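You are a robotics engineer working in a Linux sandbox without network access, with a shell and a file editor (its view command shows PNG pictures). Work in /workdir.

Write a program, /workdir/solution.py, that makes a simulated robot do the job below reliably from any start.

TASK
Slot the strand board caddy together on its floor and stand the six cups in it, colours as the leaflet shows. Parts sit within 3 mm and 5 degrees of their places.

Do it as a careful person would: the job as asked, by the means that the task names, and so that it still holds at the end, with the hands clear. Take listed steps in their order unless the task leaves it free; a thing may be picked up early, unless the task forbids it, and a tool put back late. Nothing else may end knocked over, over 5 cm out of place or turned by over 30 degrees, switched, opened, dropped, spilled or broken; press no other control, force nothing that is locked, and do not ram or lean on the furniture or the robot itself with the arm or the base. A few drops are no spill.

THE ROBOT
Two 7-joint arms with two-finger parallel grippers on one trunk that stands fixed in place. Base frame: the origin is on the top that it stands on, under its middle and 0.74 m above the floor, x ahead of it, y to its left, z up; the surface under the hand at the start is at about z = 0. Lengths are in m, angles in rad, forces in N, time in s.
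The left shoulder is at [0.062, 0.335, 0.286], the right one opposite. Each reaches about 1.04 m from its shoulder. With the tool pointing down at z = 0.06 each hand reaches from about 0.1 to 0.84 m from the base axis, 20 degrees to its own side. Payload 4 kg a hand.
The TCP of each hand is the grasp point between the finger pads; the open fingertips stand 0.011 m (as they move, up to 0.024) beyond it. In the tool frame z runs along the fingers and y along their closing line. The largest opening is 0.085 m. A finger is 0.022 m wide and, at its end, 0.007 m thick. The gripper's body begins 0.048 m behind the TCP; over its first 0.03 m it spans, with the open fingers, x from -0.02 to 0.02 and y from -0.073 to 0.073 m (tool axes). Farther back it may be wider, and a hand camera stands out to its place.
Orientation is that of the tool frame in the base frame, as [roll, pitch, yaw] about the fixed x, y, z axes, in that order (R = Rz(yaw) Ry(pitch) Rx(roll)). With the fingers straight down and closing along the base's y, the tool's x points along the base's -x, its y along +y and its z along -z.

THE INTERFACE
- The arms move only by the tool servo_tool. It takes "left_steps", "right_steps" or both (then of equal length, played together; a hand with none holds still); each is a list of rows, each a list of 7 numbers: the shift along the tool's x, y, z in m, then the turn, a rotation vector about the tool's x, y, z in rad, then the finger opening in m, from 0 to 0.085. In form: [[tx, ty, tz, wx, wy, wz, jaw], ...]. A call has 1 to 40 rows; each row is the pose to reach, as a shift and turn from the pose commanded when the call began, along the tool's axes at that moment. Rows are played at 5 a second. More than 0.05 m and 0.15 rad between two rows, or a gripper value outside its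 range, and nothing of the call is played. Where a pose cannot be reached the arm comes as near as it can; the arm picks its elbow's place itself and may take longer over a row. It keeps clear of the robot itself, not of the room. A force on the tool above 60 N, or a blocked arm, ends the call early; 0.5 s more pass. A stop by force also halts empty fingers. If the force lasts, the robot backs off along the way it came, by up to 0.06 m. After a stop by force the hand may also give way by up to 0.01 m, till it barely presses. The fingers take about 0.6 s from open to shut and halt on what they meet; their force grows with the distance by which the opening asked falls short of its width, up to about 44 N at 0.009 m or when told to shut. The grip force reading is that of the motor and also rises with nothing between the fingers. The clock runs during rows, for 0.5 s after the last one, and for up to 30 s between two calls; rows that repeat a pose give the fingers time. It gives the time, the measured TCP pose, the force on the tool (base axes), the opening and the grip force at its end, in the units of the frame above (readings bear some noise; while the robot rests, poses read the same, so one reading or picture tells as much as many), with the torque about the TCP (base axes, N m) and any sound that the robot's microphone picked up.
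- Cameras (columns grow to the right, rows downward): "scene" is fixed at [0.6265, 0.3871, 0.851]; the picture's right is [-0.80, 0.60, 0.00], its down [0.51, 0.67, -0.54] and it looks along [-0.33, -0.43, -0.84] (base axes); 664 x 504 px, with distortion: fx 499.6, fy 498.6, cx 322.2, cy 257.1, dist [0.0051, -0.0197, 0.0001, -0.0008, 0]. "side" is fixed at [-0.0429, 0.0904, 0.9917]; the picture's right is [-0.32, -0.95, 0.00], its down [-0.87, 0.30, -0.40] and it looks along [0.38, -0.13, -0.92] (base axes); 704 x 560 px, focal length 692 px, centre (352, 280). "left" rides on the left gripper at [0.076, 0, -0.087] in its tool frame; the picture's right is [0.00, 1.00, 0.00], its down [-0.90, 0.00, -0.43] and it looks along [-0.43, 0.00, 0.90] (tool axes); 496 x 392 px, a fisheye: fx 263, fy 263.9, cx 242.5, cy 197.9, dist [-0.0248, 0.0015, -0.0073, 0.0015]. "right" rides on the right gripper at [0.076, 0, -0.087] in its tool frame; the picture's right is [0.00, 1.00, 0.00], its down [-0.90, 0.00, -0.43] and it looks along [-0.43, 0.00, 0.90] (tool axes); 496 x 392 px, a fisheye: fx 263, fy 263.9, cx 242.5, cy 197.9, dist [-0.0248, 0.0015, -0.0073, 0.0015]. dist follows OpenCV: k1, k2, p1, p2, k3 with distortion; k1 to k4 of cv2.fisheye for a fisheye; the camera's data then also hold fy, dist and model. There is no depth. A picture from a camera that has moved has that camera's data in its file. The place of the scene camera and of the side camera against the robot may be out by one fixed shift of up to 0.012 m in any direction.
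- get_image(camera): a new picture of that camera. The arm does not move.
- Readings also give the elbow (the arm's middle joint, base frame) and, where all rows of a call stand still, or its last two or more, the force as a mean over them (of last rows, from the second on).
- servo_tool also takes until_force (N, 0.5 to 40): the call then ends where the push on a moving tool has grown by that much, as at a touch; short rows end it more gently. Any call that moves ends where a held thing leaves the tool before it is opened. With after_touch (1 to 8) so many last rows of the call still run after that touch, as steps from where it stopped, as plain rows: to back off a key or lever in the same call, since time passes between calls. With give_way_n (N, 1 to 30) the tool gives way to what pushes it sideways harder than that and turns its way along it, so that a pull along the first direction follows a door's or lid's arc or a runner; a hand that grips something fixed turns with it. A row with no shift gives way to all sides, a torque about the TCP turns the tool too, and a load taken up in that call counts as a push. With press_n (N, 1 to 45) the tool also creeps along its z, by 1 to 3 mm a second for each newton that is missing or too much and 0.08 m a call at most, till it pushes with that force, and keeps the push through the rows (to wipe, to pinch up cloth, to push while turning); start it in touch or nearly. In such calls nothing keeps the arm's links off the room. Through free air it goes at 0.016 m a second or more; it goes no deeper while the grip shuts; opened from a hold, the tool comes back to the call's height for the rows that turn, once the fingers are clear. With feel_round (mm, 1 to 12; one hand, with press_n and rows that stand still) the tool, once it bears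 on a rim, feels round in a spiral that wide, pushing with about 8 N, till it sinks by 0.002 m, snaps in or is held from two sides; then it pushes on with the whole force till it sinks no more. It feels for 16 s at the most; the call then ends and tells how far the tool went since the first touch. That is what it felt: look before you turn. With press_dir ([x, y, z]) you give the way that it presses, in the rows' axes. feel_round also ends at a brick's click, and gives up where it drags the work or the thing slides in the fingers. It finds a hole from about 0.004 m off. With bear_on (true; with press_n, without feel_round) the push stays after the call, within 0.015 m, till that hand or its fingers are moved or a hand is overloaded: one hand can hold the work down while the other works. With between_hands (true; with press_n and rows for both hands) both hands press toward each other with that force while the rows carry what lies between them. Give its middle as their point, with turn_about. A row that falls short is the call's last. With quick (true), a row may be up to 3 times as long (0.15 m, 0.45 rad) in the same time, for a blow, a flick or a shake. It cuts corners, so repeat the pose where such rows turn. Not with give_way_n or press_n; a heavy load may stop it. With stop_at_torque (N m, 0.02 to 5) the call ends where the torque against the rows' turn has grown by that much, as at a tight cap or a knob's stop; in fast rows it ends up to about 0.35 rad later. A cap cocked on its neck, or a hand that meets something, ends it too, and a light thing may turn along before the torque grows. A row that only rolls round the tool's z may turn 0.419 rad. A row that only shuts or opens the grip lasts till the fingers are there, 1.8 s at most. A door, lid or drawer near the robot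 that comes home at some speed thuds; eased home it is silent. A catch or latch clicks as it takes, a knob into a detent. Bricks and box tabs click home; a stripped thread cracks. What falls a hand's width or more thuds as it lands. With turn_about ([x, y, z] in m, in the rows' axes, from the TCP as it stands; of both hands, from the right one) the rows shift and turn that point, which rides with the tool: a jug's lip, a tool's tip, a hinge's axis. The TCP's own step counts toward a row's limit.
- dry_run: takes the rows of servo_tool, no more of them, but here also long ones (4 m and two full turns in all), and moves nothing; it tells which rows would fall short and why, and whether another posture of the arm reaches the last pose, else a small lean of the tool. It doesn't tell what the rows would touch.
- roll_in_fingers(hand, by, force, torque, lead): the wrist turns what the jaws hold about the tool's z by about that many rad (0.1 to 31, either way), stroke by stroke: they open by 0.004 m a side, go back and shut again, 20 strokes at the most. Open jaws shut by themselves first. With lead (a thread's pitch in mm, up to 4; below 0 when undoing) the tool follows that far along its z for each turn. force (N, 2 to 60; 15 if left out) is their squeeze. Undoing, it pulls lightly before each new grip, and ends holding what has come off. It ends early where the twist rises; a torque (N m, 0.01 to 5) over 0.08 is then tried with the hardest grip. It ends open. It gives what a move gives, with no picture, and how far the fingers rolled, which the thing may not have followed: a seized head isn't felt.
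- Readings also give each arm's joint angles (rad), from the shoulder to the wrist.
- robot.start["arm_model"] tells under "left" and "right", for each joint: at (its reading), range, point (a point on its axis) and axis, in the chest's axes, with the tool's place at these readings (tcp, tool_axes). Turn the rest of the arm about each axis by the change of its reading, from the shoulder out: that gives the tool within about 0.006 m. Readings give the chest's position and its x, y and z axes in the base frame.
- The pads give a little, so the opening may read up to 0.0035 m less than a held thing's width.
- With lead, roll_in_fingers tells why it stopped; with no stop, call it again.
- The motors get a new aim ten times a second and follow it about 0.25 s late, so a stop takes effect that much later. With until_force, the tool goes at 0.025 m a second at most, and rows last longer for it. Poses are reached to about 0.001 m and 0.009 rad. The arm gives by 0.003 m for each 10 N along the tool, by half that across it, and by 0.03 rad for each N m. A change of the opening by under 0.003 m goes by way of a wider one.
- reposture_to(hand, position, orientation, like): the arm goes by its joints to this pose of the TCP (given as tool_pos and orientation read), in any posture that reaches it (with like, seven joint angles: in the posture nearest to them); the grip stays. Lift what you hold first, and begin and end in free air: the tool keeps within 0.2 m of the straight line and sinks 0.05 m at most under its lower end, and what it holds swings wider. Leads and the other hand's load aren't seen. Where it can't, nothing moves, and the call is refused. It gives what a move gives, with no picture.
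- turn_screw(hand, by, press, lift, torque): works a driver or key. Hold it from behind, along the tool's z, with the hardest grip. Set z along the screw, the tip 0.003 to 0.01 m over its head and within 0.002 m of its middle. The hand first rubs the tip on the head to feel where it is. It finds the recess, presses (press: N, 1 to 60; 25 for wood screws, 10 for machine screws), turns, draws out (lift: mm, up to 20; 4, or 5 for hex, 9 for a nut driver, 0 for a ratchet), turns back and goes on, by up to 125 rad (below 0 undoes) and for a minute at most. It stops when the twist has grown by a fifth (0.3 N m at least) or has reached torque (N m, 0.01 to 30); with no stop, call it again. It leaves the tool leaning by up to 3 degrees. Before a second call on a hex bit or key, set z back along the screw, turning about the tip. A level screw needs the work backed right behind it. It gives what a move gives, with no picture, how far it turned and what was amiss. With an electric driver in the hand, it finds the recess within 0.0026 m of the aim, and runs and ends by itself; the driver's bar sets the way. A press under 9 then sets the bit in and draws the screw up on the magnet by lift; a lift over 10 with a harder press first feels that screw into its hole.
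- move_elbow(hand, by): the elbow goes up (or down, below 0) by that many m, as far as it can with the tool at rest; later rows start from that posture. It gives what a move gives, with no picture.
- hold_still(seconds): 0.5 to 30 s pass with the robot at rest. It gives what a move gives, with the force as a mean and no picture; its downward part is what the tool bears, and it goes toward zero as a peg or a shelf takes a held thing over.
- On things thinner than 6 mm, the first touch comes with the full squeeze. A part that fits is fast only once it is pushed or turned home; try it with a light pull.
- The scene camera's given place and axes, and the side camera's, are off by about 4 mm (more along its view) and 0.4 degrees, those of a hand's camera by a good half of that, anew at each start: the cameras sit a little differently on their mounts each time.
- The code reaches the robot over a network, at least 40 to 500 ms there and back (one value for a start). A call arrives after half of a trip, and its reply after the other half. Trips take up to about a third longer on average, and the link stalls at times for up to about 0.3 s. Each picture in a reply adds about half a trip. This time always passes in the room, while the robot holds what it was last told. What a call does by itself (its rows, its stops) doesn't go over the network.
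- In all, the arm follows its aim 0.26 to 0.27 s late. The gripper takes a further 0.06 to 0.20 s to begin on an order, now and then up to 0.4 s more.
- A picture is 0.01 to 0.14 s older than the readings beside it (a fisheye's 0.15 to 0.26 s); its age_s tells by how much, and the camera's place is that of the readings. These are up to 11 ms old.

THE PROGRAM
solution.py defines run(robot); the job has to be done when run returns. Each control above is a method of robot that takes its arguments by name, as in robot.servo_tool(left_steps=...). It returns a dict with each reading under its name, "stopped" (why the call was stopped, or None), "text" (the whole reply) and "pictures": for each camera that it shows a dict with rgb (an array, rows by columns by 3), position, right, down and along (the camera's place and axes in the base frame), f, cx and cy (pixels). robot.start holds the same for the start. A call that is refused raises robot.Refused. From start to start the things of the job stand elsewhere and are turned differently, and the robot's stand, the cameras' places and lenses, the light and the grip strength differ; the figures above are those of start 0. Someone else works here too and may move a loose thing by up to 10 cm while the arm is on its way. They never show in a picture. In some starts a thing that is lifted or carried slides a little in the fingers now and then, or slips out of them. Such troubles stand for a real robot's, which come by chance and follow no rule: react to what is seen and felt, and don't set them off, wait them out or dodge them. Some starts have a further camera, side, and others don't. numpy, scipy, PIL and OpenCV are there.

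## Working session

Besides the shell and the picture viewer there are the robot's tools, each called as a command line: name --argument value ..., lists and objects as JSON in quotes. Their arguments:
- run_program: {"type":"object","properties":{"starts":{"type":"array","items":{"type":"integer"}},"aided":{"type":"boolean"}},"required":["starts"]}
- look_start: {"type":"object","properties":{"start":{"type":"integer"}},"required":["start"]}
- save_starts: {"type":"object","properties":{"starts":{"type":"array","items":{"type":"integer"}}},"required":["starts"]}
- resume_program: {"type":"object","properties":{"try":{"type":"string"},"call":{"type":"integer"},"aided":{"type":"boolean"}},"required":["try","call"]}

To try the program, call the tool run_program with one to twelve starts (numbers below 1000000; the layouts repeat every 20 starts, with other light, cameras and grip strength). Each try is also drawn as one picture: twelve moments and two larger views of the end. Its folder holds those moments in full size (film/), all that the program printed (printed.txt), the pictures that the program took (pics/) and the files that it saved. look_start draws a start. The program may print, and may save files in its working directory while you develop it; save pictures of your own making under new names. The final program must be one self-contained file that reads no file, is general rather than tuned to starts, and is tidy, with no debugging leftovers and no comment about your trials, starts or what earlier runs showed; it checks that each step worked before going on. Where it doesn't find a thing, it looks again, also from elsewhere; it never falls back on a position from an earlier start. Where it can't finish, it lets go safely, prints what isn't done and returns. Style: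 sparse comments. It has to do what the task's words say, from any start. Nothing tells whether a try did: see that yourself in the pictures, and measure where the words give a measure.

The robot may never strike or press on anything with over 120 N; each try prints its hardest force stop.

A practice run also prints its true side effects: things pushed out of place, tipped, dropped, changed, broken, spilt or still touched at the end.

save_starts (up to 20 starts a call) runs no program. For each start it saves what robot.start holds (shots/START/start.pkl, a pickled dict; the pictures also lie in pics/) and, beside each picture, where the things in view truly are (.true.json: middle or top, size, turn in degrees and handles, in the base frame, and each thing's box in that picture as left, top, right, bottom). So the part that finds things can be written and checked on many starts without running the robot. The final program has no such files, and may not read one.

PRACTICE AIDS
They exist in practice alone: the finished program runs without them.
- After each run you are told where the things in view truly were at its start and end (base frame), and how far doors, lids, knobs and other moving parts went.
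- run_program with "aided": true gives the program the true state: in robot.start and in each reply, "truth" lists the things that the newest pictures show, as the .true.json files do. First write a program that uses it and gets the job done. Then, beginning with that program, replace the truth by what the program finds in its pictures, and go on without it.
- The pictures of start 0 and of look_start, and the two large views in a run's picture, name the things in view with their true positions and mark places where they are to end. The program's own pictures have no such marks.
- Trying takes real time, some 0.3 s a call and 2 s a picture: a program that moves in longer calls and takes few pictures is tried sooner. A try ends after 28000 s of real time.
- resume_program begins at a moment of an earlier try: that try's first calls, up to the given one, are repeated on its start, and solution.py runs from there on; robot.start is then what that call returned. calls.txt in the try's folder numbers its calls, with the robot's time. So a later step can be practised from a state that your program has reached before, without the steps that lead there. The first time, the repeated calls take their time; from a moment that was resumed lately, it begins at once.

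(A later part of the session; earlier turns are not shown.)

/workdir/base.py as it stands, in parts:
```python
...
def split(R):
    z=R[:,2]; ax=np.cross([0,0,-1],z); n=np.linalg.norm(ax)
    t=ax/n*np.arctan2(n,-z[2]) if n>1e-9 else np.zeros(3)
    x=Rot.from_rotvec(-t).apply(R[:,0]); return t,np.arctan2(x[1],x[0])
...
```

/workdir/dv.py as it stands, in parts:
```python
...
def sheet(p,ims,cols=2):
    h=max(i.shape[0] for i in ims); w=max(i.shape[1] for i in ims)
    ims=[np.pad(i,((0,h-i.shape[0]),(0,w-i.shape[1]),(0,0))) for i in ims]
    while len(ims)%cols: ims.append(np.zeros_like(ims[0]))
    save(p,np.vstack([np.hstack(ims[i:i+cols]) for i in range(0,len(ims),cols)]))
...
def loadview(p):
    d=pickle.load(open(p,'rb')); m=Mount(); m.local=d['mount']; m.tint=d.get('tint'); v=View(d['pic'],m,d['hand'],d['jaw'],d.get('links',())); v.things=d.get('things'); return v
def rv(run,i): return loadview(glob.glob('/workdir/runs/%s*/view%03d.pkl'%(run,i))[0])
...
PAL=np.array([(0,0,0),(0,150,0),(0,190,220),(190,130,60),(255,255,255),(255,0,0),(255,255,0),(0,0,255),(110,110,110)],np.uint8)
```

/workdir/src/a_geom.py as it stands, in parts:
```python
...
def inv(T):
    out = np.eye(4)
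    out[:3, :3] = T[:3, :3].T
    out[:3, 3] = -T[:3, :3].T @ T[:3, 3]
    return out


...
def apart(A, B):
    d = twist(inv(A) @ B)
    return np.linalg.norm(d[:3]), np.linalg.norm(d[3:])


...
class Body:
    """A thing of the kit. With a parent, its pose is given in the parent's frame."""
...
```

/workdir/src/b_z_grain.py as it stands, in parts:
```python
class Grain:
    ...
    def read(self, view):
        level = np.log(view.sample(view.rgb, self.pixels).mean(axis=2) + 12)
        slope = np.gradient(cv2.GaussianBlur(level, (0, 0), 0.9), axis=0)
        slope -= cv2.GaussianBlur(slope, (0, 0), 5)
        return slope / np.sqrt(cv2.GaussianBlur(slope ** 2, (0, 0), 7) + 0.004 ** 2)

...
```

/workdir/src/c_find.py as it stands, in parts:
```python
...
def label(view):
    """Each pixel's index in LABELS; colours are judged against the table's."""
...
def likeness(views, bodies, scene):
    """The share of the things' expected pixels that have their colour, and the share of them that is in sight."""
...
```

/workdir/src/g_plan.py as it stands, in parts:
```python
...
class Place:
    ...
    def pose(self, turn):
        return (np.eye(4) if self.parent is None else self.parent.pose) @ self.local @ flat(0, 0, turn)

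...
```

```bash
cd /workdir && tail -32 runs/013_start6/log.txt | sed 's/  */ /g; s/sd \[[^]]*\] //' | cut -c1-130; grep -B2 -A1 "refind" runs/013_start4/log.txt | sed 's/  */ /g; s/sd \[[^]]*\] //' | grep -v "^--" | cut -c1-110 | head -24; grep differ runs/013*/log.txt | cut -c1-170
```

```text
835 down err [ 0.1 0.1 0.3 -4.2 -1.8 4.4] aim [ 0. 0. -0.] F [-0.1 0.3 0.5] M [ 0. 0.03 -0.03] op 14.7 
837 shut err [ 0. 0.2 -1. -2.2 -1.8 4.4] aim [ 0. 0. -0.] F [0.5 0.5 0.1] M [0.01 0.02 0.01] op 2.6 
840 lifted err [ 0.4 -0.6 0.2 -2.2 -1.8 4.4] aim [0. 0. 0.] F [ 0.7 0.1 -0.3] M [ 0. 0.01 -0.02] op 2.6 
 SLID [-0.4 3.6 9.5] match 1.00
846 look#84 floor [ 0.4 -0.1 0. 0. 0. 0.2] ag 0.67 67
846 refind floor [0. 0. 0. 0. 0. 0.] 0
 keep#85 search
862 refind floor [ 0.5 -0.1 0. 0. 0. -0.8] 1.866853869482197
874 look#86 floor [-0.5 0.2 0. 0. 0. 2.8] ag 0.39 38
874 refind floor [0. 0. 0. 0. 0. 0.] 0
 keep#87 search
886 refind floor [-0.4 -0.4 0. 0. 0. 0.1] 1.8684506303246207
896 look#88 floor [-0.1 0.4 0. 0. 0. 0.4] ag 0.72 72
896 refind floor [0. 0. 0. 0. 0. 0.] 0
 keep#89 search
908 refind floor [ 0.3 0.2 0. 0. 0. -0.8] 1.8604366278515645
918 cup h 120.8 [-0.8 0.4 -0.2]
920 look#90 floor [-0.7 -0.2 0. 0. 0. 1.4] ag 0.97 90
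923 cup h 121.0 [-0.2 -0.1 1. ]
924 look#91 floor [-0.1 -0.2 0. 0. 0. -0.6] ag 0.93 93
927 cup h 120.6 [-0.4 1.1 1.3]
929 look#92 floor [-0.1 -0.6 0. 0. 0. -3.8] ag 0.66 67
932 cup h 120.7 [-0.5 0.2 1.6]
933 look#93 floor [-0. -0.6 0. 0. 0. -1.3] ag 0.88 90
940 cup h 44.0 [-1.3 0.2 0.2]
942 look#94 floor [0.6 0.7 0. 0. 0. 2. ] ag 0.50 54
945 cup h 44.4 [1.5 0. 0.4]
946 look#95 floor [-0.1 0.1 0. 0. 0. -1.9] ag 0.61 66
946 TROUBLE the blue cup does not go in None
 keep#96 end
 keep#97 end
 keep#98 end
787 cup h 7.8 [ 0.5 -0.8 -0.3]
792 look#86 floor [ 0.5 0.4 0. 0. 0. -1. ] ag 0.89 171
792 refind floor [0. 0. 0. 0. 0. 0.] 0
 keep#87 search
806 refind floor [ 0.8 -0.2 0. 0. 0. -1.4] 1.8521252475763577
828 == left blue cup [ -24.6 7.6 67.6 1977.4 -1995. 493.1] to [-63. 31.5] 0.0
884 == right red cup [ -24.7 0. 65.2 -2201.9 2201.9 -42.7] to [-63. -31.5] 0.0
889 look#92 red cup [ -0.2 -3.7 0. 0. 0. 131.7] ag 0.59 75
889 refind red cup [ -0.2 -3.7 0. 0. 0. 131.7] 1.5895171957671956
892 look#93 red cup [ -0.4 0. 0. 0. 0. -19.2] ag 0.59 58
892 refind red cup [ -0.3 0.1 0. 0. 0. -19.2] 1.550140745953554
897 down err [-1.1 0.3 -0.4 -2.2 -2. -0.6] aim [ 0. -0. -0.] F [ 0.4 0.8 -0.1] M [-0.03 0.01 0.03] op 13.6 
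919 == right red cup [ 24.7 -0. 65.2 2201.9 -2201.9 -42.7] to [63. 31.5] 0.0
924 look#96 red cup [ -3.4 -5.2 0. 0. 0. -190.4] ag 0.59 78
924 refind red cup [ -3.5 -5.2 0. 0. 0. -188. ] 1.6009844639286264
928 look#97 red cup [ 1.2 0.2 0. 0. 0. -0.2] ag 0.41 41
928 refind red cup [ 0.5 -0.2 0. 0. 0. -58.9] 1.6767857142857143
933 down err [-0.7 -0.7 0.8 0.2 -1.9 -3.2] aim [ 0. 0. -0.] F [-0.1 -0.3 -0. ] M [-0.03 -0.03 -0.01] op 13.9 
938 lifted err [-0.1 -0.2 0.8 0.2 -1.9 -3.2] aim [0. 0. 0.] F [-0.3 0.3 -0.4] M [-0.01 -0.04 0.01] op 2.8 
945 look#98 floor [-1.8 0.9 0. 0. 0. 8.1] ag 0.41 40
945 refind floor [-1.8 0.9 0. 0. 0. 8.1] 1.5423696439695345
955 cup h 5.7 [ 0.9 -0.3 -0.6]
959 look#99 floor [-0.1 0.3 0. 0. 0. -1.1] ag 0.37 37
959 refind floor [-0.1 0.3 0. 0. 0. -1.3] 1.5180518422967997
runs/013_start14/log.txt:   joints differ [ 1.18  0.22  0.21  2.25 -0.02  0.68 -0.1 ] expected [ 0.99  0.23 -0.02  2.25  0.07  0.67 -0.2 ]
runs/013_start4/log.txt:   joints differ [-0.39  0.52  0.66  2.28 -0.31  1.19  0.27] expected [-0.27  0.57  0.82  2.28 -0.36  1.22  0.37]
```

```bash
cd /workdir && cat > fits.py <<'E'
exec(open('/workdir/dv.py').read())
ims=[]
for a in sys.argv[1:]:
    run,ns=a.split(':')
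    for i in ns.split(','): ims.append(cv2.resize(cv2.imread(glob.glob('runs/%s*/fit%03d.jpg'%(run,int(i)))[0])[...,::-1],None,fx=0.6,fy=0.6,interpolation=cv2.INTER_AREA))
sheet('v/a.png',ims,3 if len(ims)>4 else 2)
E
python fits.py 013_start6:86,90,94 013_start4:97,98,86
```

```text
(no output)
```

View /workdir/v/a.png

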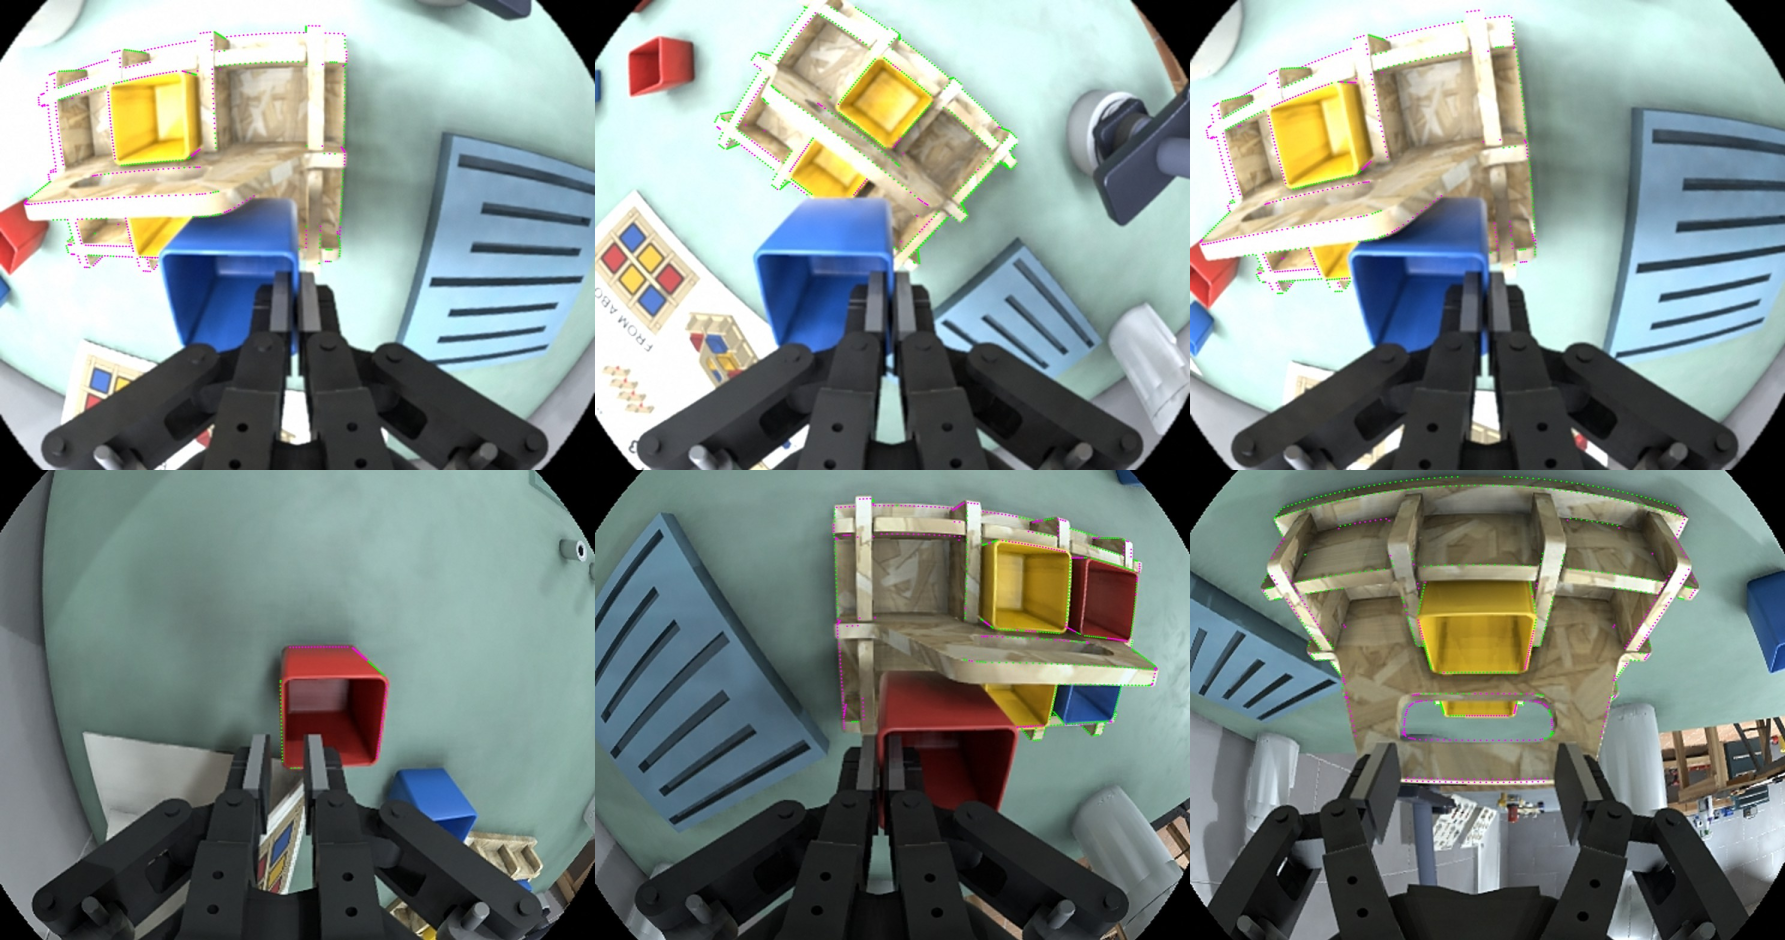

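```bash
cd /workdir && cat > t26.py <<'E'
exec(open('dv.py').read())
import re
rows=[]
for d in sorted(glob.glob('runs/013*')):
    o=[]
    for l in open(d+'/log.txt'):
        m=re.match(r'\d+ look#(\d+) (floor|rack|\w+ cup) .* ag (\S+) (\d+)',l)
        if not m or (int(m.group(1))%2 and 'cup' not in l): continue
        v=loadview(d+'/view%03d.pkl'%int(m.group(1))); B=[Body(k,T,colour=c) for k,c,T in v.things]
        k=m.group(2)
        if 'cup' in k: fam=[min((b for b in B if str(b)==k),key=lambda b:apart(b.pose,v.hand)[0])]
        else:
            root=[b for b in B if b.kind==k][0]
            fam=[b for b in B if np.abs((inv(root.pose)@b.pose)[:2,3]).max()<0.12 and abs(b.pose[2,3]-root.pose[2,3])<(0.0005 if k=='floor' else 0.018) and (k=='floor' or b.kind!='cup')]
        lk=likeness([v],fam,B); o.append((k[-3:],int(m.group(1)),float(m.group(3)),int(m.group(4)),round(float(lk[0]),2),round(float(lk[1]),2)))
    print(d[9:],len(o),[r for r in o if r[2]<0.7 and r[4]<0.8 or r[4]<0.72][:7],'lowag',sum(r[2]<0.7 for r in o))
E
OMP_NUM_THREADS=1 python t26.py | sed "s/[',]//g" | cut -c1-300
```

```text
start0 31 [] lowag 0
start1 40 [(cup 69 0.14 17 0.28 0.78)] lowag 2
start12 34 [] lowag 0
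start14 39 [] lowag 4
start2 44 [] lowag 4
start3 55 [(cup 91 0.0 0 0.0 0.78)] lowag 2
start4 47 [] lowag 8
start5 40 [] lowag 4
start6 43 [(ack 60 0.59 170 0.45 0.98)] lowag 10
start9 44 [] lowag 1
```

```bash
cd /workdir && cat > t22.py <<'E'
exec(open('dv.py').read())
ims=[]
for run,i in (('013_start4',86),('013_start6',84),('013_start6',60),('013_start6',86)):
    v=rv(run,i); B=[Body(k,T,colour=c) for k,c,T in v.things]; root=B[1 if i!=60 else 2]
    fam=[b for b in B if np.abs((inv(root.pose)@b.pose)[:2,3]).max()<0.12 and abs(b.pose[2,3]-root.pose[2,3])<0.018]
    print(len(fam),likeness([v],fam,B),v.mount.tint)
    ims+=[v.rgb,PAL[label(v)]]
sheet('v/a.png',ims,4)
E
python t22.py; grep -A3 "look#86" runs/013_start4/log.txt | cut -c1-150
```

```text
10 (np.float64(0.9886831275720165), np.float64(0.9391304347826087)) [-0.20363629 -0.05513811]
10 (np.float64(0.9751937984496124), np.float64(0.8847736625514403)) [-0.17586777 -0.04581296]
2 (np.float64(0.44636251541307026), np.float64(0.9794685990338164)) [-0.17586777 -0.04581296]
10 (np.float64(0.9767441860465116), np.float64(0.8872077028885832)) [-0.17586777 -0.04581296]
792 look#86 floor [ 0.5  0.4  0.   0.   0.  -1. ] sd [0.07 0.05 0.   0.   0.   0.68] ag 0.89 171
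792 refind floor [0. 0. 0. 0. 0. 0.] 0
   keep#87 search
806 refind floor [ 0.8 -0.2  0.   0.   0.  -1.4] 1.8521252475763577
```

View /workdir/v/a.png

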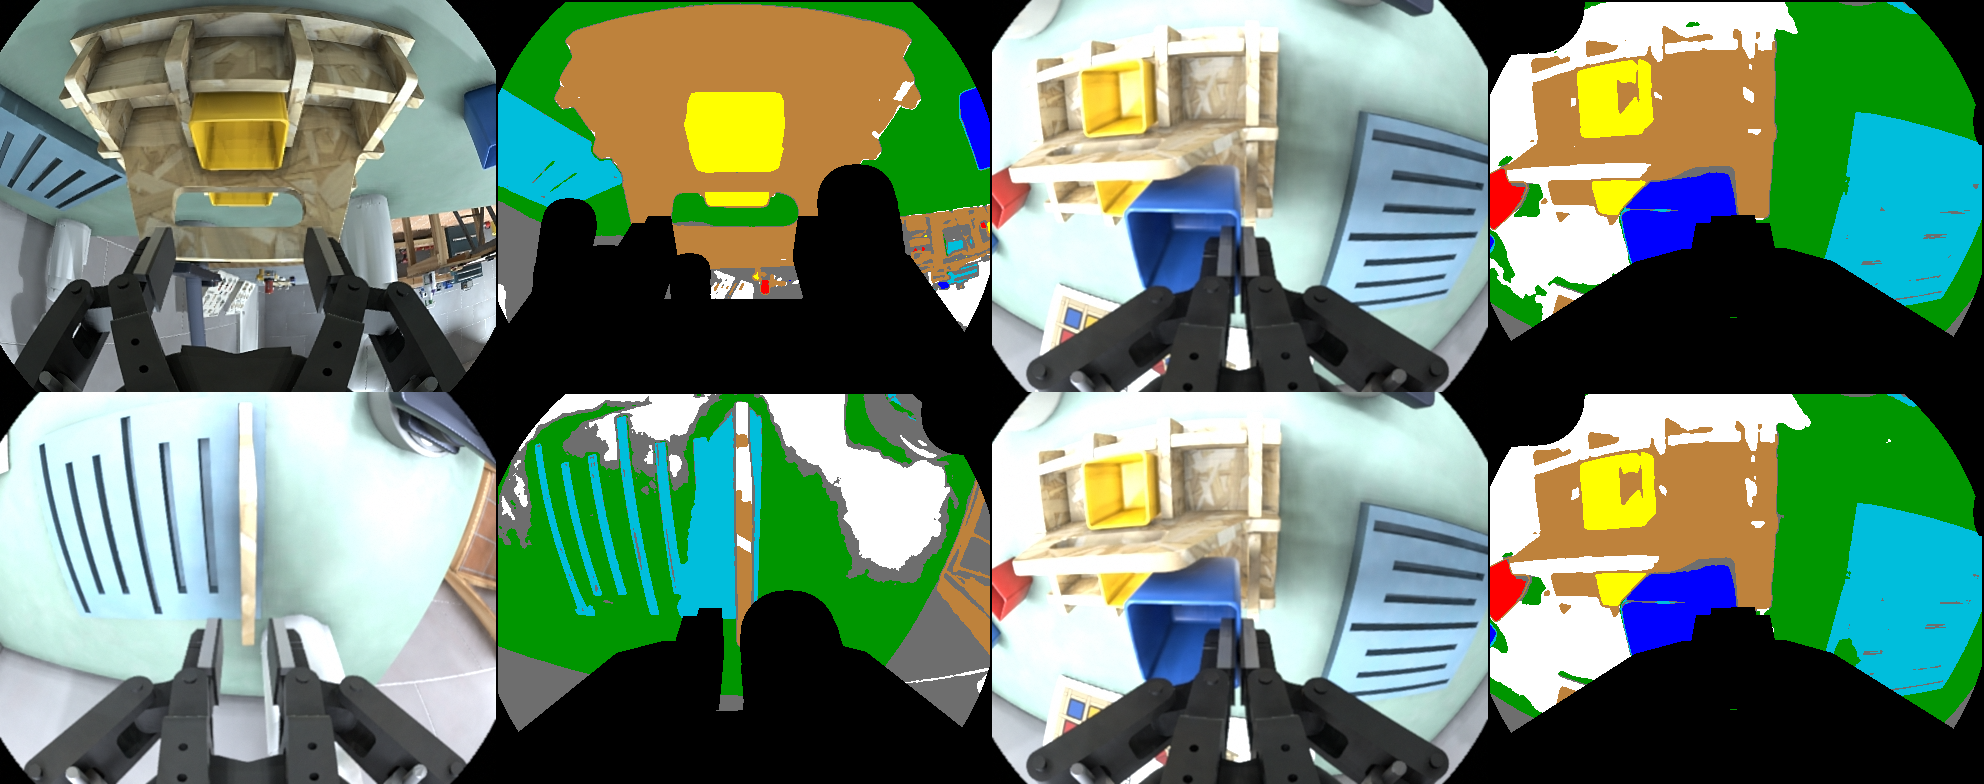

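```bash
cd /workdir && ls && wc -l src/*.py && cat build.sh && cat dev_tail.py x3.py
```

```text
bak
base.py
build.sh
ck
dev_tail.py
dv.py
fake.py
fits.py
o1.txt
o2.txt
pecks.py
pics
runs
scan.py
shots
show_truth.py
solution.py
src
start0
t1.py
t10.py
t11.py
t12.py
t13.py
t14.py
t15.py
t16.py
t17.py
t18.py
t19.py
t2.py
t20.py
t21.py
t22.py
t23.py
t24.py
t25.py
t26.py
t3.py
t4.py
t5.py
t6.py
t7.py
t8.py
t9.py
v
vis.py
x1.py
x2.py
x3.py
x4.py
  283 src/a_geom.py
  224 src/b_vision.py
   43 src/b_z_grain.py
  197 src/c_find.py
  219 src/d_motion.py
  125 src/e_driver.py
  147 src/f_watch.py
  135 src/g_plan.py
  209 src/h_job.py
 1582 total
#!/bin/bash
cd /workdir; cat src/*.py > solution.py; for f in "$@"; do cat $f >> solution.py; done


# ---- dev only
import pickle as _pk, time as _time
np.set_printoptions(suppress=True, linewidth=200)
def mm(T): t=twist(T); return np.round(np.r_[t[:3]*1000,t[3:]*1000],1)
_n=[0]
def dump(name,obj): _pk.dump(obj,open(name+'.pkl','wb'))
def pack(v): return dict(pic=v.data,hand=v.hand,jaw=v.jaw,mount=v.mount.local,tint=v.mount.tint,links=v.links)
def _draw(view,fit,scale=2):
    im=cv2.resize(view.rgb,None,fx=scale,fy=scale,interpolation=cv2.INTER_CUBIC).clip(0,255).astype(np.uint8)
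    for v,b,e in (fit.found if fit else []):
        if v is not view: continue
        p,r=fit.residual(v,b,e)
        for q,rr,w in zip(v.lens(p),r,e[3]): cv2.circle(im,tuple(np.int32(((q+0.5)*scale-0.5)*16).tolist()),14,(0,255,0) if abs(rr)<1 and w>0.15 else (255,0,255),-1,cv2.LINE_AA,4)
    return im[...,::-1]
JOB=[None]
def _state():
    j=JOB[0]
    return [(b.kind,b.colour,b.pose) for b in j.things]
def LOG(what,*a):
    j=JOB[0]; t=j.reply['t']
    if what in('look','calibrate'):
        arm,views,fit=a; views=views if isinstance(views,list) else [views]
        for v in views:
            _n[0]+=1
            cv2.imwrite('fit%03d.jpg'%_n[0],_draw(v,fit),[1,88])
            d=pack(v); d['things']=_state(); dump('view%03d'%_n[0],d)
        print('%.0f %s#%d'%(t,what,_n[0]),end='')
        for th in fit.free:
            print('',str(th) if isinstance(th,Body) else 'mount',mm(inv(fit.origin[th])@th.local),'sd',np.round(fit.spread[th]*1000,2),'ag %.2f %d'%fit.agreement(th if isinstance(th,Body) else None))
    elif what=='say': print('%.0f'%t,*a)
    else:
        arm,goal,stopped=a
        R=arm.pose[:3,:3]
        print('%.0f %s'%(t,what),'err',mm(inv(goal)@arm.pose),'aim',mm(inv(goal)@arm.aim)[:3],'F',np.round(R.T@arm.force,1),'M',np.round(R.T@arm.moment,2),'op %.1f'%(arm.opening*1000),(stopped or '')[:60])
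def from_truth(job,number):
    import json,glob
    seen={}
    for f in glob.glob('/workdir/shots/%d/pics/*.true.json'%(number%20)):
        for t in json.load(open(f))['things']: seen[(t['name'],tuple(t['centre']))]=t
    T=list(seen.values())
    def P(t,z=0): return flat(*t['centre'][:2],np.radians(t['yaw']),z)
    job.floor=Body('floor',P([t for t in T if t['name']=='caddy floor'][0],FLOOR_TOP))
    h=[t for t in T if t['name']=='handle board'][0]
    job.rack=Body('rack',P(h)@shift(0,-3*RACK_PITCH,0),colour='rack')
    job.boards=[Body(k,rack_slot(i,k),job.rack) for i,k in enumerate(RACK_ORDER)]
    job.cups=[Body('cup',P(t),colour=t['name'].split()[0]) for t in T if t['name'].endswith('parts cup')]
    job.things+=[job.floor,job.rack]+job.boards+job.cups
    for t in T:
        if t['name']=='caddy leaflet': job.things.append(Body('leaflet',P(t)@shift(0,-0.0965,0),colour='paper'))
def which_start(robot):
    import json,glob
    for s in range(20):
        d=_pk.load(open('/workdir/shots/%d/start.pkl'%s,'rb'))
        if np.abs(np.array(d['left_tool_pos'])-robot.start['left_tool_pos']).max()<0.002: return s
def checkpoint(name):
    j=JOB[0]; r=j.robot; j.robot=None; rp=j.reply; j.reply={'t':rp['t']}
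    _pk.dump(_freeze(j),open('/workdir/ck/%s.pkl'%name,'wb')); j.robot=r; j.reply=rp
    print('CHECKPOINT',name,'t',rp['t'])
class _Pick(_pk.Pickler):
    def persistent_id(self,o):
        if isinstance(o,Shape): return ('shape',[k for k,v in SHAPES.items() if v is o][0])
        if isinstance(o,type) and o.__name__ in globals() and globals()[o.__name__] is o and o.__module__==Body.__module__: return ('class',o.__name__)
class _Unpick(_pk.Unpickler):
    def persistent_load(self,p): return SHAPES[p[1]] if p[0]=='shape' else globals()[p[1]]
def _freeze(j):
    import io; f=io.BytesIO(); _Pick(f).dump(j); return f.getvalue()
def restore(name,robot):
    import io; j=_Unpick(io.BytesIO(_pk.load(open('/workdir/ck/%s.pkl'%name,'rb')))).load(); j.robot=robot; JOB[0]=j
    if robot is not None and 'left_tool_pos' in robot.start: j.note(robot.start)
    return j
_LOG0=LOG
def _LOG1(what,*a):
    if what=='keep':
        v,label=a; _n[0]+=1
        d=pack(v); d['things']=_state(); d['label']=label; dump('view%03d'%_n[0],d); cv2.imwrite('fit%03d.jpg'%_n[0],_draw(v,None),[1,88])
        print('   keep#%d'%_n[0],label)
    elif what=='joints':
        arm,q=a
        if np.abs(q-arm.joints).max()>0.15: print('   joints differ',np.round(arm.joints,2),'expected',np.round(q,2))
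    elif what=='survey':
        views,f=a; dump('survey',[pack(v) for v in views]); print('survey',len(views),f.missing,f.pattern,f.table.round(2),len(f.leaflets))
    elif what=='stopped':
        arm,s,o=a
        if s and not ('until_force' in o and 'changed' in s): print('%.0f STOP'%JOB[0].reply['t'],s[:260],'op %.1f'%(arm.opening*1000),mm(arm.pose)[:3])
    elif what=='held':
        b,was,m=a; d=mm(b.local@inv(was))[[0,2,4]]
        if np.abs(d*[1,1,0.1]).max()>0.8 or m<0.4: print('   SLID',d,'match %.2f'%m)
    else: _LOG0(what,*a)
def LOG(what,*a):
    import contextlib
    with open('log.txt','a') as f, contextlib.redirect_stdout(f): _LOG1(what,*a)
def revive(robot,path,number):
    """Job from a saved view of an earlier try (for resume_program)."""
    import types
    st=_pk.load(open('/workdir/shots/%d/start.pkl'%number,'rb')); d=_pk.load(open(path,'rb'))
    j=Job(types.SimpleNamespace(start=st)); j.robot=robot; JOB[0]=j; j.note(robot.start)
    for a in j.arms: a.aim=a.pose; a.mount.local=d['mount']; a.mount.fitted=True
    j.things=[Body(k,T,colour=c) for k,c,T in d['things']]
    j.floor,j.rack=j.things[1:3]; j.boards=j.things[3:10]
    for b in j.boards:
        near=np.linalg.norm(b.pose[:2,3]-j.floor.pose[:2,3])<0.11
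        b.put(b.pose,j.floor if near else j.rack)
    return j

def run(robot):
    import traceback
    job=Job(robot); JOB[0]=job
    try:
        job.survey(); job.assemble(); print('DONE')
    except Trouble as e:
        print('TROUBLE',e); LOG('say','TROUBLE',e,job.reply['stopped'])
        checkpoint('t%s'%which_start(robot))
        for n in list(job.fixed)+[a.name for a in job.arms if a is job.active]: LOG('keep',job.view(n),'end')
        if isinstance(e,Lost):
            arm=job.active; arm.held=None; job.set_jaw(arm,0.085); job.rise(arm,0.12)
            LOG('keep',job.view(arm.name),'lost')
            p=arm.pose[:3,3]
            for z,yaw in ((0.22,1.7),(0.22,0),(0.22,-1.7)):
                for dy in (-0.02,0.02):
                    if job.travel(arm,job.over(arm,p,z,yaw)@shift(-0.04,dy)): LOG('keep',job.view(arm.name),'lost')
    except Exception:
        print(traceback.format_exc()[-900:])
```

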